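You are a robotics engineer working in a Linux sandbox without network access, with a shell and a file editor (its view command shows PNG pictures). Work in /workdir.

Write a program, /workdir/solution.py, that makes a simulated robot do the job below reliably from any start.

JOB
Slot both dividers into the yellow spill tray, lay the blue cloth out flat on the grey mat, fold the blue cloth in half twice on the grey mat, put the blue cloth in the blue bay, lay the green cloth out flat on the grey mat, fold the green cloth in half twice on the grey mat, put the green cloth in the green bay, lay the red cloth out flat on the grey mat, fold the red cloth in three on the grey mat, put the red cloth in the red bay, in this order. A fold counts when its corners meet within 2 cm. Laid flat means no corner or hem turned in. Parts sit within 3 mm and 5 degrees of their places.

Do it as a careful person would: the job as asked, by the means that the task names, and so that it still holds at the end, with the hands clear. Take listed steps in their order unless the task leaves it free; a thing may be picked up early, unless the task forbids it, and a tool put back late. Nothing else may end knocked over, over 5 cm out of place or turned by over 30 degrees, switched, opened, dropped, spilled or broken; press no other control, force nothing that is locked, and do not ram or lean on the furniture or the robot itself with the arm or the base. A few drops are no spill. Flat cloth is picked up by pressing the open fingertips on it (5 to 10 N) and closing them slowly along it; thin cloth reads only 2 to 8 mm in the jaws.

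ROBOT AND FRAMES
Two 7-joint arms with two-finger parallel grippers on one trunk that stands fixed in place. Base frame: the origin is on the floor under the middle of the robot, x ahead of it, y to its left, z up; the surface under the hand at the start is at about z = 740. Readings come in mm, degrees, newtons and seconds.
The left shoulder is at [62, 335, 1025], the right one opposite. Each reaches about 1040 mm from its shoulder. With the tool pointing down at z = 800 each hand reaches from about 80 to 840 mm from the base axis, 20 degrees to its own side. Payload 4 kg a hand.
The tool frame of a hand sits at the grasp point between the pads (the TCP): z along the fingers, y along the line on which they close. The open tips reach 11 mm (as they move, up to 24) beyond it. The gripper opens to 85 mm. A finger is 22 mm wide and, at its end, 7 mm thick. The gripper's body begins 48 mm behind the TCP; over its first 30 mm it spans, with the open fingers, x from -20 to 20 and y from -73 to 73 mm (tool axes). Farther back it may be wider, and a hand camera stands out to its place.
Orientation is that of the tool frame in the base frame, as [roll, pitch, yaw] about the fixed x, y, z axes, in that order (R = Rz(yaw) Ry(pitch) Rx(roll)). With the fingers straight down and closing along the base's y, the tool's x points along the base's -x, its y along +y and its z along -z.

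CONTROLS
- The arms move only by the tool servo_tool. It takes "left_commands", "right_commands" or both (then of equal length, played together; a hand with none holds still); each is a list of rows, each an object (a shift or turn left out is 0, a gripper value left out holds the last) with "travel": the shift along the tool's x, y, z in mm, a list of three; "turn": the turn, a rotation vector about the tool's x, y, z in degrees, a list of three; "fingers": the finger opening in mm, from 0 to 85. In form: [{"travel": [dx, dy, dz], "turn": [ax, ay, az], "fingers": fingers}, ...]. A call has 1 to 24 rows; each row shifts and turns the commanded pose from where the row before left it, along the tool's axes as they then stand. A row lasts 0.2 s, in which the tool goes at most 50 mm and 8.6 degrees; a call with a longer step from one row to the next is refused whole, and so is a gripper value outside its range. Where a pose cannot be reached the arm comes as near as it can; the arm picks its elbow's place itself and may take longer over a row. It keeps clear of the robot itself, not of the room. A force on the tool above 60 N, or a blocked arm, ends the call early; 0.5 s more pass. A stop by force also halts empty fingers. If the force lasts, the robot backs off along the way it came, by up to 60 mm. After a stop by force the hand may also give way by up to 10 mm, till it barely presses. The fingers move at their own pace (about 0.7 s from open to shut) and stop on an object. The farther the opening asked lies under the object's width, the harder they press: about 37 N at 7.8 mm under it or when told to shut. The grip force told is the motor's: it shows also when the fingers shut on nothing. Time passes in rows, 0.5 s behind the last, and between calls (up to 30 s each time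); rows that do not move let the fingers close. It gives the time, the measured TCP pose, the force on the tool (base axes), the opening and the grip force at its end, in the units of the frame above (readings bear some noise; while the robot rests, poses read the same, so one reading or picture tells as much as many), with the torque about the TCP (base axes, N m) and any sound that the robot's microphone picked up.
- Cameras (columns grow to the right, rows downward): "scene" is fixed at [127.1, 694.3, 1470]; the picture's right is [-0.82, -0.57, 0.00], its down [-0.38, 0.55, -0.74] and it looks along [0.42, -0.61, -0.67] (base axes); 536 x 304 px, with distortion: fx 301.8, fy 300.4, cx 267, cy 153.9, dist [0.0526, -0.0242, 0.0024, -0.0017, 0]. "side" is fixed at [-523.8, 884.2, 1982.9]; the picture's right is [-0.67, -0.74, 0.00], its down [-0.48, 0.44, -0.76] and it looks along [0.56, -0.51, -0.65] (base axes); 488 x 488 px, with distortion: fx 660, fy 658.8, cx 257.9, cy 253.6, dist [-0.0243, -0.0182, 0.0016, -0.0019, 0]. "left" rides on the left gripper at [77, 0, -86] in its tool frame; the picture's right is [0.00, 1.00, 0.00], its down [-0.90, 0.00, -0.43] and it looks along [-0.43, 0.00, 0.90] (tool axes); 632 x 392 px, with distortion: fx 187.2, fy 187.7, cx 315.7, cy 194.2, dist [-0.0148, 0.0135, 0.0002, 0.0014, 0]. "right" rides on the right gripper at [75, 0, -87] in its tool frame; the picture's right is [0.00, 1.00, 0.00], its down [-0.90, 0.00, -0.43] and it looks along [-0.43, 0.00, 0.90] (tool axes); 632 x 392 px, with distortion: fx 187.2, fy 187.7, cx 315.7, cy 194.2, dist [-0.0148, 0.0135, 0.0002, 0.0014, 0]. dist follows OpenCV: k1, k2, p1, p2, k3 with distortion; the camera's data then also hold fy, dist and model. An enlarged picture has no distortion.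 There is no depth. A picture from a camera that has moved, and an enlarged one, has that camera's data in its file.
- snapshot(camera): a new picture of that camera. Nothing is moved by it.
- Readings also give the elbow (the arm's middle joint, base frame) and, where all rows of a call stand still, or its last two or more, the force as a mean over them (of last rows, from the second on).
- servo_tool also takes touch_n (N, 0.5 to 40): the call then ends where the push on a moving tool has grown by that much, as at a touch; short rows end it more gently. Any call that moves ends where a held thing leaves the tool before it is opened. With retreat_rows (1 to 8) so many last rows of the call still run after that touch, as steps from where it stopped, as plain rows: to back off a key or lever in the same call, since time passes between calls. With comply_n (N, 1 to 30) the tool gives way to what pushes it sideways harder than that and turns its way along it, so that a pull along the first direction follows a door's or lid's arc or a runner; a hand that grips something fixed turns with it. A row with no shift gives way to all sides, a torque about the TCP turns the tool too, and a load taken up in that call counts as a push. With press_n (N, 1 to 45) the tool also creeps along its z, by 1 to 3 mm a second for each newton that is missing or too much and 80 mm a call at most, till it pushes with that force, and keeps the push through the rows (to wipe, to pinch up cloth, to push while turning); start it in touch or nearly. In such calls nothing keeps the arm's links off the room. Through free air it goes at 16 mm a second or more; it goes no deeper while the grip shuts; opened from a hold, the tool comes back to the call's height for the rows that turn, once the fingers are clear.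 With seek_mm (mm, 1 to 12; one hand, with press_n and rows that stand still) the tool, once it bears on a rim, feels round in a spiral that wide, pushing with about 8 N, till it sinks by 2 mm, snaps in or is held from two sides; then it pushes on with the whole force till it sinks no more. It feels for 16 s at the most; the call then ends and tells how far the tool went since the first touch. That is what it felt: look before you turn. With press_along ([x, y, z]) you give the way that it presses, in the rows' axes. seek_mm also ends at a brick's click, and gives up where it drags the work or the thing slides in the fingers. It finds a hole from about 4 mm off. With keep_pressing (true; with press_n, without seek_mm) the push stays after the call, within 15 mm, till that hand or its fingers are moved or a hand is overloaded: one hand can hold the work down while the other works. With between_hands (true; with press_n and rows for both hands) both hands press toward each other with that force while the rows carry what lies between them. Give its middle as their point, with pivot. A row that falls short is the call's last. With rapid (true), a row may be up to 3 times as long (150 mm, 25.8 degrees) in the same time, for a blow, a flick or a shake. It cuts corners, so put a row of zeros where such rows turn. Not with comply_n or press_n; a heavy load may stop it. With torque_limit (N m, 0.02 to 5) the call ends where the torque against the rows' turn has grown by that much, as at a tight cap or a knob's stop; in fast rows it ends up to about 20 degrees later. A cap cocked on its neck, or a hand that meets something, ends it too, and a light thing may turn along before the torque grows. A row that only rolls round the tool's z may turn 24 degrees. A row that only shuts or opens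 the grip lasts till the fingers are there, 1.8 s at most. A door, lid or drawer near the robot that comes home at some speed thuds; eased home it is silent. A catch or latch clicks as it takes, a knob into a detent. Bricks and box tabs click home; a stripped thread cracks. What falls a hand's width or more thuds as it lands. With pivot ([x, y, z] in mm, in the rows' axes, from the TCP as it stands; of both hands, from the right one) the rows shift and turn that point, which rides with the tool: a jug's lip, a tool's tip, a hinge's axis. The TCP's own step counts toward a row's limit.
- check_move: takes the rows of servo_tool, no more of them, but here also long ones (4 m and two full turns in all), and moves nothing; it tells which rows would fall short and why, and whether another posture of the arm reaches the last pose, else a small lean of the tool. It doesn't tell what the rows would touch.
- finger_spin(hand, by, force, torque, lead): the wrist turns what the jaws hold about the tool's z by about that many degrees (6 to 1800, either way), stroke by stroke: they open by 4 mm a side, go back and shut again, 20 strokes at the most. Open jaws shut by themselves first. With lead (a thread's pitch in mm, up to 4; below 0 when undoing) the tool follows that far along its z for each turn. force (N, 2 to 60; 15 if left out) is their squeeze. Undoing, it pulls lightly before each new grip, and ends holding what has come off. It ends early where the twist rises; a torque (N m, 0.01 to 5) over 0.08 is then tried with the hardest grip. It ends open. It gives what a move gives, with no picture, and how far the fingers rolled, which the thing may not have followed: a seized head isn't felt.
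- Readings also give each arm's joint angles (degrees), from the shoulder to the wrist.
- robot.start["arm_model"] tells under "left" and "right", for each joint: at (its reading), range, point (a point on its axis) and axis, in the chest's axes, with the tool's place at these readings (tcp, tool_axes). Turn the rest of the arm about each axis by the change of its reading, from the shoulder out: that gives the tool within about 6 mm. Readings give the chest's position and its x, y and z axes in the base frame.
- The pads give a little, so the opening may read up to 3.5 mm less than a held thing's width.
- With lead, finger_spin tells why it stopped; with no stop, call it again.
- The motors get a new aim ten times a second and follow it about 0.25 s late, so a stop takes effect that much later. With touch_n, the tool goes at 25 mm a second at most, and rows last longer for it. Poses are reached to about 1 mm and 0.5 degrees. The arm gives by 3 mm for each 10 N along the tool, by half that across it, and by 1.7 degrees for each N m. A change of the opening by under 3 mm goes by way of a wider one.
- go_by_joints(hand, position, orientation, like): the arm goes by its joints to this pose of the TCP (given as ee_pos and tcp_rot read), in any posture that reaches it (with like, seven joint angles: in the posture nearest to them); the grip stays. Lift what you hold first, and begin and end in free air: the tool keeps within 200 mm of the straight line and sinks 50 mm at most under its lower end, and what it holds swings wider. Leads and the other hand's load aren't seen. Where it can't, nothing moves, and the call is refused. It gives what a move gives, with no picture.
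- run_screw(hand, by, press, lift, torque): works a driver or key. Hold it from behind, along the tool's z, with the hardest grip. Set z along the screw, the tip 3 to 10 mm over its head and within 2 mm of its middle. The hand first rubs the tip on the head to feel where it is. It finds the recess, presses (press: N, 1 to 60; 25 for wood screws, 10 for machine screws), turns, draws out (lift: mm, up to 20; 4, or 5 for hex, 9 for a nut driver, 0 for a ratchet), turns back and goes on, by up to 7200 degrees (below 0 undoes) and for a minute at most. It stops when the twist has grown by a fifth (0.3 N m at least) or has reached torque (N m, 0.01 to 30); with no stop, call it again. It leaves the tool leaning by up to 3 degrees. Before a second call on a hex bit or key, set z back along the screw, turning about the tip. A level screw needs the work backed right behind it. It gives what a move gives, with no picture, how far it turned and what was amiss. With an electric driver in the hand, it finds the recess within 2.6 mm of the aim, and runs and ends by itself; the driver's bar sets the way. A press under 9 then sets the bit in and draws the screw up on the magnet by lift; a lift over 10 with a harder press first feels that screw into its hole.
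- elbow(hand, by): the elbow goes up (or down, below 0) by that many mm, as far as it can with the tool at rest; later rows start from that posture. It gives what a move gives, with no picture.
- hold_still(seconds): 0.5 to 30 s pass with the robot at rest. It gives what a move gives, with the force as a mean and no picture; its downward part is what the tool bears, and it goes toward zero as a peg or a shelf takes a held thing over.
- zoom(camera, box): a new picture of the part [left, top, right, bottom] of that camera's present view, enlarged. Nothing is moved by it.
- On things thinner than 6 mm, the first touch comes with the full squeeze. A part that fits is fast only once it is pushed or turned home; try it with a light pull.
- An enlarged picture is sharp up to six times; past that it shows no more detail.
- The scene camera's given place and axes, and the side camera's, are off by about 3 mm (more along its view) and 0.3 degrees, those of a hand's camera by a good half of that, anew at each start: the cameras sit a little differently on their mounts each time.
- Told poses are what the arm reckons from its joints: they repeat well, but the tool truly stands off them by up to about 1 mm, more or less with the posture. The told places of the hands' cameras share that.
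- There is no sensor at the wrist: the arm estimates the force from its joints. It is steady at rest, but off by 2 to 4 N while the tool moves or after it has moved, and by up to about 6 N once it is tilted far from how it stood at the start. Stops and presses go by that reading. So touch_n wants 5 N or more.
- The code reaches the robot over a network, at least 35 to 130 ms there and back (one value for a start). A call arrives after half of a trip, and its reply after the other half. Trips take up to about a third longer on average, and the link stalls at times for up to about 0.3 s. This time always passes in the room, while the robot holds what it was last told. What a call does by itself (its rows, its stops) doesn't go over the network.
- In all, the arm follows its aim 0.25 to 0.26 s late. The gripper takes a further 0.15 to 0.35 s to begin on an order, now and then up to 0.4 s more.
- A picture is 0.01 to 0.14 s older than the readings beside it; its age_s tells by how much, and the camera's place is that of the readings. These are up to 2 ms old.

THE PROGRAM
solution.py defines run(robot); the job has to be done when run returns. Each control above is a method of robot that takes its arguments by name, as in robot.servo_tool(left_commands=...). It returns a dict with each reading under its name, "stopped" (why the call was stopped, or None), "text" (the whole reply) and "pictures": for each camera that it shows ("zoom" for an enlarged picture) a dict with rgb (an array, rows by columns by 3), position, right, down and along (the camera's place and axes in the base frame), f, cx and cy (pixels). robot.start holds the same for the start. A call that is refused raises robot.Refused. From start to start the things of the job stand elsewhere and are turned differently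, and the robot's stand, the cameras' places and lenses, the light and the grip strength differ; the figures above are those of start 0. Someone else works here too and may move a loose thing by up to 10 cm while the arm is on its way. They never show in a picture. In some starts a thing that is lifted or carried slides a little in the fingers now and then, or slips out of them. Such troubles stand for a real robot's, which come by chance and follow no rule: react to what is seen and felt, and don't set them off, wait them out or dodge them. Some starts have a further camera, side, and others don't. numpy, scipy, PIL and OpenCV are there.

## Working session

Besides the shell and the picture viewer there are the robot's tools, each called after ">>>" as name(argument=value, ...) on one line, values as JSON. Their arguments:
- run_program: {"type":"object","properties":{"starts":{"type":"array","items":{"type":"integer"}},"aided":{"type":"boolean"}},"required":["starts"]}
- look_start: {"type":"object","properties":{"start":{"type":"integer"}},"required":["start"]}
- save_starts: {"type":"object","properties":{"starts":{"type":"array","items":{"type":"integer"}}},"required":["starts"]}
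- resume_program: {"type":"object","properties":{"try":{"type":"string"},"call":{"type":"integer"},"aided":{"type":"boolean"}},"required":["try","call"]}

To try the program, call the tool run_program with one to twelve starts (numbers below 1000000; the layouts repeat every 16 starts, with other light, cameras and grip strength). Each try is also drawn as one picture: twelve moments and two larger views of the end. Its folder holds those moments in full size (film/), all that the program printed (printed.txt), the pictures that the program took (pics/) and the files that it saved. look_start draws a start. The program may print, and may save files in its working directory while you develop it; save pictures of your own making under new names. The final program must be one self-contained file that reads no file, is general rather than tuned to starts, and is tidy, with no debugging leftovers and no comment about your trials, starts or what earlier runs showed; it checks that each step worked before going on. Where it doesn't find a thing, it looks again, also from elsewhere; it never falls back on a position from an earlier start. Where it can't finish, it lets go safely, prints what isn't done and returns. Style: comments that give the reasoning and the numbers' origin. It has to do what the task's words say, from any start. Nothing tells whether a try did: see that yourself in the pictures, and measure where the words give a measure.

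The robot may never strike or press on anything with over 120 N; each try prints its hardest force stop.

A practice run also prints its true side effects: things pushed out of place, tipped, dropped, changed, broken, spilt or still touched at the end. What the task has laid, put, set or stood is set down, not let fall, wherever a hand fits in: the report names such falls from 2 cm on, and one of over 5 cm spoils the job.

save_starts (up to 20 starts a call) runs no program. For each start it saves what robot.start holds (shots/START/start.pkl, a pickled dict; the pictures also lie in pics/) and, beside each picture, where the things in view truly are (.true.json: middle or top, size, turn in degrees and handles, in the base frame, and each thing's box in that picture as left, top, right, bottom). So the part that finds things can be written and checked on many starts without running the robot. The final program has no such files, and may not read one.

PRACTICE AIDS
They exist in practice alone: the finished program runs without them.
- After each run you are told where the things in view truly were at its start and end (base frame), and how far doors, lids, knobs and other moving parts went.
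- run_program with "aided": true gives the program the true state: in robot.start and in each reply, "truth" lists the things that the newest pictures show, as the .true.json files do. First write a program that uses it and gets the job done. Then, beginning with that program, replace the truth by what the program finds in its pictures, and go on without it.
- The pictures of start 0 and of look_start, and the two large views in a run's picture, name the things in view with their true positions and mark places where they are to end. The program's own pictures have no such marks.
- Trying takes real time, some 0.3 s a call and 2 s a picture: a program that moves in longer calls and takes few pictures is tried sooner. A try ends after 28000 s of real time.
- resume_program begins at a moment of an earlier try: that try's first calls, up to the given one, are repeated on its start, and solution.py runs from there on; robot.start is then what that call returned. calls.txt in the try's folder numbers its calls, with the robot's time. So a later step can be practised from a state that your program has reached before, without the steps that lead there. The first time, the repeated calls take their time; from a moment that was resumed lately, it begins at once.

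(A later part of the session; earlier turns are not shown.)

>>> run_program(starts=[0,1,2,4,5,7,9,11,20,24,28,30], aided=true)

```text
start 0: the program crashed; ended at 616 s after 273 calls; force stops 0; side effects: none; picture: runs/032_start0/film.png
truly, at the start (base frame, mm): long divider middle [787.0, -132.0, 760.0], turned -90.0 degrees; short divider middle [673.0, -217.0, 765.0], turned -84.0 degrees; blue cloth middle [387.0, 435.0, 757.0], its own corners [[378.0, 500.0, 741.0], [314.0, 404.0, 743.0], [398.0, 325.0, 743.0], [471.0, 517.0, 741.0]], 36% lying open; grey mat top [425.0, 60.0, 741.0], turned -90.0 degrees; blue bay top [369.0, -222.0, 744.0], turned -90.0 degrees; green cloth middle [704.0, 400.0, 755.0], its own corners [[713.0, 438.0, 741.0], [775.0, 392.0, 741.0], [700.0, 462.0, 773.0], [620.0, 463.0, 741.0]], 26% lying open; green bay top [540.0, -222.0, 744.0], turned -90.0 degrees; red cloth middle [686.0, 115.0, 758.0], its own corners [[669.0, 129.0, 741.0], [765.0, 20.0, 742.0], [666.0, 57.0, 781.0], [664.0, 231.0, 742.0]], 27% lying open; red bay top [455.0, -374.0, 744.0], turned -90.0 degrees; spill tray middle [455.0, -290.0, 757.0], turned -90.0 degrees; divider stand middle [694.0, -214.0, 748.0], turned -84.0 degrees
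truly, at the end (base frame, mm): long divider middle [456.0, -307.0, 764.0], turned -180.0 degrees; short divider middle [455.0, -223.0, 764.0], turned 90.0 degrees; blue cloth middle [387.0, -98.0, 755.0], its own corners [[352.0, -18.0, 743.0], [365.0, -25.0, 746.0], [357.0, -33.0, 765.0], [343.0, -55.0, 760.0]], 22% lying open; grey mat top [425.0, 60.0, 741.0], turned -90.0 degrees; blue bay top [370.0, -222.0, 744.0], turned -90.0 degrees; green cloth middle [441.0, 36.0, 751.0], its own corners [[422.0, 0.0, 742.0], [376.0, -37.0, 750.0], [367.0, 136.0, 747.0], [482.0, 163.0, 764.0]], 39% lying open; green bay top [541.0, -222.0, 744.0], turned -90.0 degrees; red cloth middle [686.0, 116.0, 758.0], its own corners [[669.0, 129.0, 741.0], [765.0, 20.0, 742.0], [666.0, 57.0, 781.0], [664.0, 231.0, 742.0]], 27% lying open; red bay top [456.0, -374.0, 744.0], turned -90.0 degrees; spill tray middle [456.0, -290.0, 757.0], turned -90.0 degrees; divider stand middle [694.0, -214.0, 748.0], turned -84.0 degrees
solution.py:1396: RuntimeWarning: invalid value encountered in arccos
  hook(Cloth, 'plan', after=lambda s, r, *a: log('PLAN', r and [(h, round(np.degrees(np.arccos(-p[0][1][2, 2])))) for h, (g, p) in r[0].items()]))
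Traceback (most recent call last):
  File "solution.py", line 1500, in run
    try: C.put_away()
         ~~~~~~~~~~^^
  File "solution.py", line 1306, in put_away
    shape = (self.fold_in_four if square else self.fold_in_three)(self.lay_flat())
                                                                  ~~~~~~~~~~~~~^^
  File "solution.py", line 1199, in lay_flat
    if self.drag_out(shape.outline[at] + 14 * shape.inward[at], normal(shape.inward[at])):
       ~~~~~~~~~~~~~^^^^^^^^^^^^^^^^^^^^^^^^^^^^^^^^^^^^^^^^^^^^^^^^^^^^^^^^^^^^^^^^^^^^^
  File "solution.py", line 1391, in g
    r = f(self, *a, **k)
  File "solution.py", line 1079, in drag_out
    plan = self.plan(choices)
  File "solution.py", line 1392, in g
    if after: after(self, r, *a, **k)
              ~~~~~^^^^^^^^^^^^^^^^^^
  File "solution.py", line 1396, in <lambda>
    hook(Cloth, 'plan', after=lambda s, r, *a: log('PLAN', r and [(h, round(np.degrees(np.arccos(-p[0][1][2, 2])))) for h, (g, p) in r[0].items()]))
                                                                      ~~~~~^^^^^^^^^^^^^^^^^^^^^^^^^^^^^^^^^^^^^^^
ValueError: cannot convert float NaN to integer

start 1: the program ran to its end; ended at 618 s after 280 calls; force stops 0; side effects: none; picture: runs/032_start1/film.png
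truly, at the start (base frame, mm): long divider middle [771.0, -281.0, 765.0], turned -108.0 degrees; short divider middle [729.0, -267.0, 765.0], turned -108.0 degrees; blue cloth middle [445.0, 393.0, 754.0], its own corners [[407.0, 454.0, 741.0], [381.0, 362.0, 741.0], [520.0, 265.0, 746.0], [518.0, 496.0, 741.0]], 48% lying open; grey mat top [475.0, 10.0, 741.0], turned -90.0 degrees; blue bay top [419.0, -272.0, 744.0], turned -90.0 degrees; green cloth middle [697.0, 333.0, 754.0], its own corners [[696.0, 364.0, 741.0], [770.0, 334.0, 741.0], [719.0, 409.0, 769.0], [597.0, 367.0, 741.0]], 27% lying open; green bay top [590.0, -272.0, 744.0], turned -90.0 degrees; red cloth middle [757.0, 106.0, 757.0], its own corners [[735.0, 132.0, 741.0], [772.0, -6.0, 742.0], [715.0, 162.0, 759.0], [721.0, 220.0, 741.0]], 23% lying open; red bay top [505.0, -424.0, 744.0], turned -90.0 degrees; spill tray middle [505.0, -340.0, 757.0], turned -90.0 degrees; divider stand middle [750.0, -274.0, 748.0], turned -108.0 degrees
truly, at the end (base frame, mm): long divider middle [507.0, -356.0, 764.0], turned -180.0 degrees; short divider middle [507.0, -272.0, 764.0], turned 90.0 degrees; blue cloth middle [532.0, -286.0, 776.0], its own corners [[535.0, -313.0, 751.0], [498.0, -268.0, 745.0], [576.0, -305.0, 745.0], [546.0, -382.0, 745.0]], 28% lying open; grey mat top [475.0, 10.0, 741.0], turned -90.0 degrees; blue bay top [421.0, -272.0, 744.0], turned -90.0 degrees; green cloth middle [697.0, 333.0, 754.0], its own corners [[696.0, 364.0, 741.0], [770.0, 334.0, 741.0], [719.0, 409.0, 768.0], [596.0, 366.0, 741.0]], 27% lying open; green bay top [592.0, -272.0, 744.0], turned -90.0 degrees; red cloth middle [757.0, 106.0, 757.0], its own corners [[735.0, 132.0, 741.0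], [772.0, -6.0, 742.0], [715.0, 162.0, 759.0], [721.0, 220.0, 741.0]], 23% lying open; red bay top [507.0, -424.0, 744.0], turned -90.0 degrees; spill tray middle [507.0, -340.0, 757.0], turned -90.0 degrees; divider stand middle [750.0, -274.0, 748.0], turned -108.0 degrees
the blue cloth is not to be seen

start 2: the program crashed; ended at 326 s after 155 calls; force stops 0; side effects: none; picture: runs/032_start2/film.png
truly, at the start (base frame, mm): long divider middle [758.0, -299.0, 765.0], turned -95.0 degrees; short divider middle [714.0, -295.0, 765.0], turned -95.0 degrees; blue cloth middle [423.0, 335.0, 757.0], its own corners [[426.0, 369.0, 742.0], [373.0, 296.0, 741.0], [430.0, 255.0, 741.0], [505.0, 408.0, 742.0]], 26% lying open; grey mat top [475.0, -40.0, 741.0], turned -90.0 degrees; blue bay top [419.0, -322.0, 744.0], turned -90.0 degrees; green cloth middle [791.0, 272.0, 755.0], its own corners [[807.0, 308.0, 741.0], [870.0, 258.0, 741.0], [794.0, 340.0, 770.0], [675.0, 303.0, 741.0]], 26% lying open; green bay top [590.0, -322.0, 744.0], turned -90.0 degrees; red cloth middle [712.0, 9.0, 757.0], its own corners [[698.0, 31.0, 741.0], [723.0, -98.0, 742.0], [687.0, 24.0, 774.0], [672.0, 127.0, 741.0]], 25% lying open; red bay top [505.0, -474.0, 744.0], turned -90.0 degrees; spill tray middle [505.0, -390.0, 757.0], turned -90.0 degrees; divider stand middle [736.0, -297.0, 748.0], turned -95.0 degrees
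truly, at the end (base frame, mm): long divider middle [507.0, -407.0, 764.0], turned 180.0 degrees; short divider middle [507.0, -323.0, 764.0], turned 90.0 degrees; blue cloth middle [421.0, -321.0, 752.0], its own corners [[358.0, -259.0, 746.0], [367.0, -260.0, 748.0], [359.0, -263.0, 750.0], [361.0, -275.0, 761.0]], 23% lying open; grey mat top [475.0, -40.0, 741.0], turned -90.0 degrees; blue bay top [420.0, -322.0, 744.0], turned -90.0 degrees; green cloth middle [452.0, -96.0, 751.0], its own corners [[429.0, 43.0, 742.0], [446.0, -2.0, 748.0], [454.0, -120.0, 755.0], [375.0, -138.0, 742.0]], 36% lying open; green bay top [591.0, -322.0, 744.0], turned -90.0 degrees; red cloth middle [712.0, 9.0, 757.0], its own corners [[698.0, 31.0, 741.0], [723.0, -98.0, 742.0], [687.0, 24.0, 774.0], [672.0, 127.0, 741.0]], 25% lying open; red bay top [506.0, -474.0, 744.0], turned -90.0 degrees; spill tray middle [506.0, -390.0, 757.0], turned -90.0 degrees; divider stand middle [735.0, -297.0, 748.0], turned -95.0 degrees
solution.py:1396: RuntimeWarning: invalid value encountered in arccos
  hook(Cloth, 'plan', after=lambda s, r, *a: log('PLAN', r and [(h, round(np.degrees(np.arccos(-p[0][1][2, 2])))) for h, (g, p) in r[0].items()]))
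Traceback (most recent call last):
  File "solution.py", line 1500, in run
    try: C.put_away()
         ~~~~~~~~~~^^
  File "solution.py", line 1306, in put_away
    shape = (self.fold_in_four if square else self.fold_in_three)(self.lay_flat())
                                                                  ~~~~~~~~~~~~~^^
  File "solution.py", line 1199, in lay_flat
    if self.drag_out(shape.outline[at] + 14 * shape.inward[at], normal(shape.inward[at])):
       ~~~~~~~~~~~~~^^^^^^^^^^^^^^^^^^^^^^^^^^^^^^^^^^^^^^^^^^^^^^^^^^^^^^^^^^^^^^^^^^^^^
  File "solution.py", line 1391, in g
    r = f(self, *a, **k)
  File "solution.py", line 1079, in drag_out
    plan = self.plan(choices)
  File "solution.py", line 1392, in g
    if after: after(self, r, *a, **k)
              ~~~~~^^^^^^^^^^^^^^^^^^
  File "solution.py", line 1396, in <lambda>
    hook(Cloth, 'plan', after=lambda s, r, *a: log('PLAN', r and [(h, round(np.degrees(np.arccos(-p[0][1][2, 2])))) for h, (g, p) in r[0].items()]))
                                                                      ~~~~~^^^^^^^^^^^^^^^^^^^^^^^^^^^^^^^^^^^^^^^
ValueError: cannot convert float NaN to integer

start 4: the program ran to its end; ended at 1085 s after 500 calls; force stops 0; side effects: none; picture: runs/032_start4/film.png
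truly, at the start (base frame, mm): long divider middle [751.0, -164.0, 760.0], turned -78.0 degrees; short divider middle [623.0, -165.0, 765.0], turned -87.0 degrees; blue cloth middle [387.0, 436.0, 759.0], its own corners [[368.0, 489.0, 741.0], [326.0, 406.0, 741.0], [416.0, 316.0, 742.0], [457.0, 512.0, 741.0]], 38% lying open; grey mat top [375.0, 110.0, 741.0], turned -90.0 degrees; blue bay top [319.0, -172.0, 744.0], turned -90.0 degrees; green cloth middle [664.0, 370.0, 756.0], its own corners [[679.0, 399.0, 741.0], [723.0, 331.0, 751.0], [671.0, 432.0, 776.0], [573.0, 435.0, 741.0]], 25% lying open; green bay top [490.0, -172.0, 744.0], turned -90.0 degrees; red cloth middle [610.0, 176.0, 758.0], its own corners [[587.0, 196.0, 741.0], [643.0, 82.0, 742.0], [571.0, 225.0, 768.0], [570.0, 296.0, 741.0]], 23% lying open; red bay top [405.0, -324.0, 744.0], turned -90.0 degrees; spill tray middle [405.0, -240.0, 757.0], turned -90.0 degrees; divider stand middle [644.0, -164.0, 748.0], turned -87.0 degrees
truly, at the end (base frame, mm): long divider middle [406.0, -260.0, 764.0], turned -180.0 degrees; short divider middle [406.0, -176.0, 764.0], turned 90.0 degrees; blue cloth middle [314.0, -92.0, 761.0], its own corners [[233.0, -58.0, 741.0], [260.0, -53.0, 758.0], [261.0, -60.0, 761.0], [260.0, -52.0, 742.0]], 23% lying open; grey mat top [375.0, 110.0, 741.0], turned -90.0 degrees; blue bay top [321.0, -176.0, 744.0], turned -90.0 degrees; green cloth middle [385.0, 106.0, 744.0], its own corners [[254.0, -19.0, 742.0], [504.0, -9.0, 756.0], [509.0, 229.0, 743.0], [263.0, 233.0, 749.0]], 98% lying open; green bay top [492.0, -176.0, 744.0], turned -90.0 degrees; red cloth middle [609.0, 176.0, 757.0], its own corners [[587.0, 196.0, 741.0], [643.0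, 82.0, 742.0], [571.0, 227.0, 762.0], [560.0, 292.0, 741.0]], 24% lying open; red bay top [407.0, -328.0, 744.0], turned -90.0 degrees; spill tray middle [407.0, -244.0, 757.0], turned -90.0 degrees; divider stand middle [644.0, -164.0, 748.0], turned -87.0 degrees
the green cloth does not lie flat

start 5: the program ran to its end; ended at 1339 s after 609 calls; force stops 0; side effects: none; picture: runs/032_start5/film.png
truly, at the start (base frame, mm): long divider middle [889.0, -279.0, 760.0], turned -86.0 degrees; short divider middle [727.0, -247.0, 765.0], turned -96.0 degrees; blue cloth middle [448.0, 350.0, 755.0], its own corners [[412.0, 415.0, 741.0], [390.0, 321.0, 747.0], [525.0, 230.0, 744.0], [513.0, 457.0, 741.0]], 46% lying open; grey mat top [475.0, 10.0, 741.0], turned -90.0 degrees; blue bay top [419.0, -272.0, 744.0], turned -90.0 degrees; green cloth middle [686.0, 363.0, 754.0], its own corners [[691.0, 402.0, 741.0], [774.0, 373.0, 755.0], [682.0, 422.0, 763.0], [573.0, 361.0, 741.0]], 29% lying open; green bay top [590.0, -272.0, 744.0], turned -90.0 degrees; red cloth middle [800.0, 99.0, 760.0], its own corners [[771.0, 132.0, 741.0], [794.0, -2.0, 742.0], [762.0, 104.0, 780.0], [789.0, 221.0, 741.0]], 26% lying open; red bay top [505.0, -424.0, 744.0], turned -90.0 degrees; spill tray middle [505.0, -340.0, 757.0], turned -90.0 degrees
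truly, at the end (base frame, mm): long divider middle [507.0, -356.0, 764.0], turned -180.0 degrees; short divider middle [507.0, -272.0, 764.0], turned 90.0 degrees; blue cloth middle [422.0, -273.0, 750.0], its own corners [[378.0, -203.0, 747.0], [358.0, -216.0, 757.0], [360.0, -211.0, 754.0], [380.0, -206.0, 746.0]], 27% lying open; grey mat top [475.0, 10.0, 741.0], turned -90.0 degrees; blue bay top [421.0, -272.0, 744.0], turned -90.0 degrees; green cloth middle [461.0, -10.0, 753.0], its own corners [[412.0, 59.0, 765.0], [411.0, -81.0, 758.0], [440.0, 52.0, 766.0], [489.0, 125.0, 742.0]], 37% lying open; green bay top [592.0, -272.0, 744.0], turned -90.0 degrees; red cloth middle [800.0, 99.0, 760.0], its own corners [[771.0, 132.0, 741.0], [794.0, -2.0, 742.0], [762.0, 104.0, 780.0], [789.0, 221.0, 741.0]], 26% lying open; red bay top [506.0, -424.0, 744.0], turned -90.0 degrees; spill tray middle [506.0, -340.0, 757.0], turned -90.0 degrees; divider stand middle [749.0, -249.0, 748.0], turned -96.0 degrees
the green cloth does not lie flat

start 7: the program ran to its end; ended at 647 s after 275 calls; force stops 0; side effects: none; picture: runs/032_start7/film.png
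truly, at the start (base frame, mm): long divider middle [881.0, -241.0, 760.0], turned 80.0 degrees; short divider middle [724.0, -126.0, 765.0], turned -86.0 degrees; blue cloth middle [455.0, 403.0, 757.0], its own corners [[444.0, 458.0, 741.0], [390.0, 398.0, 741.0], [539.0, 298.0, 745.0], [518.0, 499.0, 741.0]], 40% lying open; grey mat top [475.0, 60.0, 741.0], turned -90.0 degrees; blue bay top [419.0, -222.0, 744.0], turned -90.0 degrees; green cloth middle [759.0, 383.0, 755.0], its own corners [[775.0, 418.0, 741.0], [828.0, 354.0, 742.0], [755.0, 443.0, 758.0], [678.0, 458.0, 741.0]], 27% lying open; green bay top [590.0, -222.0, 744.0], turned -90.0 degrees; red cloth middle [701.0, 118.0, 759.0], its own corners [[677.0, 153.0, 741.0], [714.0, 22.0, 742.0], [657.0, 110.0, 798.0], [666.0, 237.0, 741.0]], 24% lying open; red bay top [505.0, -374.0, 744.0], turned -90.0 degrees; spill tray middle [505.0, -290.0, 757.0], turned -90.0 degrees; divider stand middle [746.0, -125.0, 748.0], turned -86.0 degrees
truly, at the end (base frame, mm): long divider middle [506.0, -307.0, 764.0], turned 0.0 degrees; short divider middle [506.0, -222.0, 764.0], turned 90.0 degrees; blue cloth middle [431.0, 54.0, 751.0], its own corners [[505.0, -92.0, 751.0], [504.0, 65.0, 749.0], [371.0, 184.0, 750.0], [473.0, 156.0, 742.0]], 45% lying open; grey mat top [475.0, 60.0, 741.0], turned -90.0 degrees; blue bay top [420.0, -222.0, 744.0], turned -90.0 degrees; green cloth middle [759.0, 383.0, 755.0], its own corners [[775.0, 418.0, 741.0], [828.0, 354.0, 742.0], [755.0, 443.0, 758.0], [678.0, 458.0, 741.0]], 27% lying open; green bay top [591.0, -222.0, 744.0], turned -90.0 degrees; red cloth middle [701.0, 118.0, 759.0], its own corners [[677.0, 153.0, 741.0], [714.0, 22.0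, 742.0], [657.0, 110.0, 798.0], [666.0, 237.0, 741.0]], 24% lying open; red bay top [505.0, -374.0, 744.0], turned -90.0 degrees; spill tray middle [505.0, -290.0, 757.0], turned -90.0 degrees; divider stand middle [746.0, -125.0, 748.0], turned -86.0 degrees
the blue cloth does not lie flat

start 9: the program crashed; ended at 396 s after 164 calls; force stops 0; side effects: none; picture: runs/032_start9/film.png
truly, at the start (base frame, mm): long divider middle [811.0, -153.0, 760.0], turned -128.0 degrees; short divider middle [691.0, -164.0, 765.0], turned -94.0 degrees; blue cloth middle [404.0, 391.0, 756.0], its own corners [[366.0, 468.0, 741.0], [356.0, 356.0, 741.0], [481.0, 275.0, 745.0], [495.0, 463.0, 741.0]], 41% lying open; grey mat top [425.0, 110.0, 741.0], turned -90.0 degrees; blue bay top [369.0, -172.0, 744.0], turned -90.0 degrees; green cloth middle [737.0, 438.0, 753.0], its own corners [[755.0, 484.0, 741.0], [806.0, 422.0, 742.0], [733.0, 502.0, 758.0], [650.0, 500.0, 741.0]], 25% lying open; green bay top [540.0, -172.0, 744.0], turned -90.0 degrees; red cloth middle [704.0, 178.0, 758.0], its own corners [[666.0, 199.0, 741.0], [727.0, 85.0, 742.0], [679.0, 218.0, 764.0], [662.0, 293.0, 741.0]], 24% lying open; red bay top [455.0, -324.0, 744.0], turned -90.0 degrees; spill tray middle [455.0, -240.0, 757.0], turned -90.0 degrees; divider stand middle [713.0, -166.0, 748.0], turned -94.0 degrees
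truly, at the end (base frame, mm): long divider middle [455.0, -257.0, 764.0], turned 180.0 degrees; short divider middle [455.0, -172.0, 764.0], turned 90.0 degrees; blue cloth middle [428.0, 115.0, 744.0], its own corners [[549.0, 249.0, 742.0], [551.0, 3.0, 753.0], [309.0, -19.0, 749.0], [297.0, 234.0, 753.0]], 97% lying open; grey mat top [425.0, 110.0, 741.0], turned -90.0 degrees; blue bay top [370.0, -172.0, 744.0], turned -90.0 degrees; green cloth middle [737.0, 438.0, 753.0], its own corners [[755.0, 484.0, 741.0], [806.0, 422.0, 742.0], [733.0, 502.0, 758.0], [650.0, 500.0, 741.0]], 25% lying open; green bay top [541.0, -172.0, 744.0], turned -90.0 degrees; red cloth middle [704.0, 178.0, 758.0], its own corners [[666.0, 199.0, 741.0], [727.0, 85.0, 742.0], [679.0, 218.0, 764.0], [662.0, 293.0, 741.0]], 24% lying open; red bay top [455.0, -324.0, 744.0], turned -90.0 degrees; spill tray middle [455.0, -240.0, 757.0], turned -90.0 degrees; divider stand middle [713.0, -166.0, 748.0], turned -94.0 degrees
solution.py:1396: RuntimeWarning: invalid value encountered in arccos
  hook(Cloth, 'plan', after=lambda s, r, *a: log('PLAN', r and [(h, round(np.degrees(np.arccos(-p[0][1][2, 2])))) for h, (g, p) in r[0].items()]))
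Traceback (most recent call last):
  File "solution.py", line 1500, in run
    try: C.put_away()
         ~~~~~~~~~~^^
  File "solution.py", line 1306, in put_away
    shape = (self.fold_in_four if square else self.fold_in_three)(self.lay_flat())
                                                                  ~~~~~~~~~~~~~^^
  File "solution.py", line 1183, in lay_flat
    self.smooth([(q, unit(q - shape.centre)) for q, m in zip(shape.quad, corners) if m > 5])
    ~~~~~~~~~~~^^^^^^^^^^^^^^^^^^^^^^^^^^^^^^^^^^^^^^^^^^^^^^^^^^^^^^^^^^^^^^^^^^^^^^^^^^^^^
  File "solution.py", line 1391, in g
    r = f(self, *a, **k)
  File "solution.py", line 1167, in smooth
    plan = self.plan([(abs(self.rig.chain[h].shoulder[1] - corner[1]) / 20, {h: (grip, [(corner - 24 * out, 5, 0)])}, h) for h in HANDS])
  File "solution.py", line 1392, in g
    if after: after(self, r, *a, **k)
              ~~~~~^^^^^^^^^^^^^^^^^^
  File "solution.py", line 1396, in <lambda>
    hook(Cloth, 'plan', after=lambda s, r, *a: log('PLAN', r and [(h, round(np.degrees(np.arccos(-p[0][1][2, 2])))) for h, (g, p) in r[0].items()]))
                                                                      ~~~~~^^^^^^^^^^^^^^^^^^^^^^^^^^^^^^^^^^^^^^^
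ValueError: cannot convert float NaN to integer

start 11: the program ran to its end; ended at 508 s after 222 calls; force stops 0; side effects: none; picture: runs/032_start11/film.png
truly, at the start (base frame, mm): long divider middle [826.0, -270.0, 760.0], turned 65.0 degrees; short divider middle [672.0, -232.0, 765.0], turned -95.0 degrees; blue cloth middle [407.0, 258.0, 760.0], its own corners [[386.0, 313.0, 741.0], [324.0, 234.0, 746.0], [409.0, 191.0, 741.0], [453.0, 353.0, 741.0]], 31% lying open; grey mat top [425.0, -40.0, 741.0], turned -90.0 degrees; blue bay top [369.0, -322.0, 744.0], turned -90.0 degrees; green cloth middle [676.0, 305.0, 757.0], its own corners [[665.0, 348.0, 741.0], [744.0, 313.0, 741.0], [706.0, 370.0, 775.0], [554.0, 320.0, 741.0]], 26% lying open; green bay top [540.0, -322.0, 744.0], turned -90.0 degrees; red cloth middle [735.0, -17.0, 759.0], its own corners [[701.0, -2.0, 741.0], [763.0, -130.0, 742.0], [721.0, -29.0, 788.0], [653.0, 47.0, 741.0]], 25% lying open; red bay top [455.0, -474.0, 744.0], turned -90.0 degrees; spill tray middle [455.0, -390.0, 757.0], turned -90.0 degrees; divider stand middle [694.0, -233.0, 748.0], turned -95.0 degrees
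truly, at the end (base frame, mm): long divider middle [455.0, -407.0, 764.0], turned 0.0 degrees; short divider middle [456.0, -323.0, 764.0], turned 90.0 degrees; blue cloth middle [435.0, -43.0, 744.0], its own corners [[321.0, 92.0, 742.0], [303.0, -160.0, 747.0], [552.0, -180.0, 747.0], [560.0, 58.0, 750.0]], 98% lying open; grey mat top [425.0, -40.0, 741.0], turned -90.0 degrees; blue bay top [370.0, -323.0, 744.0], turned -90.0 degrees; green cloth middle [676.0, 305.0, 757.0], its own corners [[665.0, 348.0, 741.0], [744.0, 313.0, 741.0], [706.0, 370.0, 775.0], [554.0, 321.0, 741.0]], 26% lying open; green bay top [541.0, -323.0, 744.0], turned -90.0 degrees; red cloth middle [735.0, -17.0, 759.0], its own corners [[701.0, -2.0, 741.0], [763.0, -130.0, 742.0], [721.0, -29.0, 788.0], [653.0, 47.0, 741.0]], 25% lying open; red bay top [456.0, -475.0, 744.0], turned -90.0 degrees; spill tray middle [456.0, -391.0, 757.0], turned -90.0 degrees; divider stand middle [694.0, -233.0, 748.0], turned -95.0 degrees
the blue cloth does not lie flat

start 20: the program ran to its end; ended at 797 s after 356 calls; force stops 1, the hardest at 60 N; side effects: none; picture: runs/032_start20/film.png
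truly, at the start (base frame, mm): long divider middle [751.0, -164.0, 760.0], turned -78.0 degrees; short divider middle [623.0, -165.0, 765.0], turned -87.0 degrees; blue cloth middle [387.0, 436.0, 759.0], its own corners [[368.0, 489.0, 741.0], [325.0, 406.0, 741.0], [416.0, 316.0, 742.0], [457.0, 512.0, 741.0]], 38% lying open; grey mat top [375.0, 110.0, 741.0], turned -90.0 degrees; blue bay top [320.0, -172.0, 744.0], turned -90.0 degrees; green cloth middle [664.0, 370.0, 756.0], its own corners [[679.0, 399.0, 741.0], [723.0, 332.0, 751.0], [671.0, 432.0, 776.0], [573.0, 435.0, 741.0]], 25% lying open; green bay top [491.0, -172.0, 744.0], turned -90.0 degrees; red cloth middle [610.0, 176.0, 758.0], its own corners [[587.0, 196.0, 741.0], [643.0, 82.0, 742.0], [571.0, 225.0, 768.0], [570.0, 296.0, 741.0]], 23% lying open; red bay top [405.0, -324.0, 744.0], turned -90.0 degrees; divider stand middle [645.0, -164.0, 748.0], turned -87.0 degrees; spill tray middle [405.0, -240.0, 757.0], turned -90.0 degrees
truly, at the end (base frame, mm): long divider middle [406.0, -257.0, 764.0], turned -180.0 degrees; short divider middle [405.0, -172.0, 764.0], turned 90.0 degrees; blue cloth middle [325.0, 113.0, 745.0], its own corners [[266.0, 247.0, 744.0], [276.0, 232.0, 750.0], [269.0, -12.0, 749.0], [252.0, -7.0, 755.0]], 53% lying open; grey mat top [375.0, 110.0, 741.0], turned -90.0 degrees; blue bay top [320.0, -172.0, 744.0], turned -90.0 degrees; green cloth middle [664.0, 370.0, 756.0], its own corners [[679.0, 399.0, 741.0], [723.0, 332.0, 751.0], [671.0, 432.0, 776.0], [573.0, 435.0, 741.0]], 25% lying open; green bay top [491.0, -172.0, 744.0], turned -90.0 degrees; red cloth middle [608.0, 177.0, 757.0], its own corners [[587.0, 197.0, 741.0], [641.0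, 81.0, 742.0], [575.0, 232.0, 762.0], [564.0, 294.0, 741.0]], 24% lying open; red bay top [406.0, -324.0, 744.0], turned -90.0 degrees; spill tray middle [406.0, -240.0, 757.0], turned -90.0 degrees; divider stand middle [644.0, -164.0, 748.0], turned -86.0 degrees
the blue cloth is not folded

start 24: the program ran to its end; ended at 983 s after 447 calls; force stops 0; side effects: none; picture: runs/032_start24/film.png
truly, at the start (base frame, mm): long divider middle [867.0, -302.0, 760.0], turned 117.0 degrees; short divider middle [728.0, -270.0, 765.0], turned -90.0 degrees; blue cloth middle [464.0, 319.0, 754.0], its own corners [[418.0, 371.0, 741.0], [403.0, 271.0, 741.0], [574.0, 222.0, 743.0], [501.0, 440.0, 741.0]], 46% lying open; grey mat top [475.0, 10.0, 741.0], turned -90.0 degrees; blue bay top [419.0, -272.0, 744.0], turned -90.0 degrees; green cloth middle [715.0, 356.0, 756.0], its own corners [[714.0, 389.0, 741.0], [785.0, 344.0, 742.0], [725.0, 414.0, 762.0], [626.0, 407.0, 741.0]], 24% lying open; green bay top [590.0, -272.0, 744.0], turned -90.0 degrees; red cloth middle [723.0, 132.0, 756.0], its own corners [[710.0, 146.0, 741.0], [756.0, 4.0, 742.0], [667.0, 162.0, 746.0], [709.0, 250.0, 746.0]], 25% lying open; red bay top [505.0, -424.0, 744.0], turned -90.0 degrees; spill tray middle [505.0, -340.0, 757.0], turned -90.0 degrees; divider stand middle [750.0, -270.0, 748.0], turned -90.0 degrees
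truly, at the end (base frame, mm): long divider middle [507.0, -357.0, 764.0], turned -180.0 degrees; short divider middle [507.0, -272.0, 764.0], turned 90.0 degrees; blue cloth middle [413.0, -188.0, 762.0], its own corners [[343.0, -157.0, 766.0], [379.0, -143.0, 749.0], [414.0, -140.0, 746.0], [366.0, -134.0, 742.0]], 20% lying open; grey mat top [475.0, 10.0, 741.0], turned -90.0 degrees; blue bay top [421.0, -272.0, 744.0], turned -90.0 degrees; green cloth middle [579.0, -250.0, 757.0], its own corners [[587.0, -167.0, 777.0], [636.0, -219.0, 748.0], [653.0, -238.0, 760.0], [542.0, -154.0, 762.0]], 30% lying open; green bay top [592.0, -272.0, 744.0], turned -90.0 degrees; red cloth middle [723.0, 132.0, 756.0], its own corners [[710.0, 146.0, 741.0], [756.0, 4.0, 742.0], [667.0, 162.0, 746.0], [709.0, 250.0, 746.0]], 25% lying open; red bay top [506.0, -424.0, 744.0], turned -90.0 degrees; spill tray middle [506.0, -340.0, 757.0], turned -90.0 degrees; divider stand middle [750.0, -270.0, 748.0], turned -90.0 degrees

start 28: the program ran to its end; ended at 770 s after 347 calls; force stops 0; side effects: none; picture: runs/032_start28/film.png
truly, at the start (base frame, mm): long divider middle [850.0, -276.0, 760.0], turned 89.0 degrees; short divider middle [720.0, -224.0, 765.0], turned -84.0 degrees; blue cloth middle [427.0, 361.0, 754.0], its own corners [[369.0, 402.0, 741.0], [381.0, 307.0, 741.0], [545.0, 273.0, 746.0], [447.0, 487.0, 741.0]], 46% lying open; grey mat top [475.0, 10.0, 741.0], turned -90.0 degrees; blue bay top [419.0, -272.0, 744.0], turned -90.0 degrees; green cloth middle [689.0, 266.0, 755.0], its own corners [[691.0, 299.0, 741.0], [761.0, 256.0, 754.0], [671.0, 328.0, 766.0], [583.0, 290.0, 741.0]], 25% lying open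; green bay top [590.0, -272.0, 744.0], turned -90.0 degrees; red cloth middle [754.0, 62.0, 756.0], its own corners [[737.0, 59.0, 741.0], [793.0, -70.0, 742.0], [706.0, 86.0, 760.0], [722.0, 173.0, 741.0]], 27% lying open; red bay top [505.0, -424.0, 744.0], turned -90.0 degrees; spill tray middle [505.0, -340.0, 757.0], turned -90.0 degrees; divider stand middle [742.0, -221.0, 748.0], turned -84.0 degrees
truly, at the end (base frame, mm): long divider middle [507.0, -357.0, 764.0], turned 0.0 degrees; short divider middle [507.0, -272.0, 764.0], turned 90.0 degrees; blue cloth middle [423.0, -270.0, 751.0], its own corners [[381.0, -207.0, 764.0], [371.0, -202.0, 745.0], [367.0, -205.0, 745.0], [369.0, -212.0, 765.0]], 26% lying open; grey mat top [475.0, 10.0, 741.0], turned -90.0 degrees; blue bay top [421.0, -272.0, 744.0], turned -90.0 degrees; green cloth middle [472.0, 7.0, 744.0], its own corners [[351.0, -105.0, 742.0], [342.0, 128.0, 742.0], [597.0, 136.0, 745.0], [579.0, -110.0, 743.0]], 96% lying open; green bay top [592.0, -272.0, 744.0], turned -90.0 degrees; red cloth middle [754.0, 62.0, 756.0], its own corners [[737.0, 59.0, 741.0], [793.0, -70.0, 742.0], [706.0, 86.0, 760.0], [722.0, 173.0, 741.0]], 27% lying open; red bay top [507.0, -424.0, 744.0], turned -90.0 degrees; spill tray middle [507.0, -340.0, 757.0], turned -90.0 degrees; divider stand middle [742.0, -221.0, 748.0], turned -84.0 degrees
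the green cloth does not lie flat

start 30: the program ran to its end; ended at 860 s after 403 calls; force stops 0; side effects: none; picture: runs/032_start30/film.png
truly, at the start (base frame, mm): long divider middle [828.0, -132.0, 760.0], turned 102.0 degrees; short divider middle [670.0, -248.0, 765.0], turned -84.0 degrees; blue cloth middle [412.0, 361.0, 758.0], its own corners [[375.0, 432.0, 741.0], [363.0, 341.0, 741.0], [457.0, 284.0, 741.0], [486.0, 452.0, 741.0]], 35% lying open; grey mat top [425.0, 60.0, 741.0], turned -90.0 degrees; blue bay top [369.0, -222.0, 744.0], turned -90.0 degrees; green cloth middle [651.0, 363.0, 755.0], its own corners [[666.0, 393.0, 741.0], [717.0, 337.0, 741.0], [669.0, 420.0, 768.0], [579.0, 444.0, 741.0]], 26% lying open; green bay top [540.0, -222.0, 744.0], turned -90.0 degrees; red cloth middle [668.0, 139.0, 758.0], its own corners [[662.0, 162.0, 741.0], [669.0, 32.0, 742.0], [663.0, 170.0, 766.0], [681.0, 266.0, 741.0]], 26% lying open; red bay top [455.0, -374.0, 744.0], turned -90.0 degrees; spill tray middle [455.0, -290.0, 757.0], turned -90.0 degrees; divider stand middle [692.0, -246.0, 748.0], turned -84.0 degrees
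truly, at the end (base frame, mm): long divider middle [455.0, -307.0, 764.0], turned 0.0 degrees; short divider middle [455.0, -222.0, 764.0], turned 90.0 degrees; blue cloth middle [383.0, 31.0, 747.0], its own corners [[306.0, 170.0, 742.0], [278.0, -48.0, 753.0], [361.0, -30.0, 742.0], [414.0, 58.0, 742.0]], 57% lying open; grey mat top [425.0, 60.0, 741.0], turned -90.0 degrees; blue bay top [370.0, -222.0, 744.0], turned -90.0 degrees; green cloth middle [353.0, 64.0, 752.0], its own corners [[292.0, 188.0, 749.0], [299.0, 176.0, 749.0], [308.0, -67.0, 755.0], [289.0, -60.0, 754.0]], 49% lying open; green bay top [541.0, -222.0, 744.0], turned -90.0 degrees; red cloth middle [667.0, 140.0, 757.0], its own corners [[662.0, 162.0, 741.0], [669.0, 32.0, 742.0], [670.0, 194.0, 756.0], [681.0, 266.0, 741.0]], 26% lying open; red bay top [455.0, -374.0, 744.0], turned -90.0 degrees; spill tray middle [455.0, -290.0, 757.0], turned -90.0 degrees; divider stand middle [693.0, -246.0, 748.0], turned -84.0 degrees
the green cloth is not folded
```

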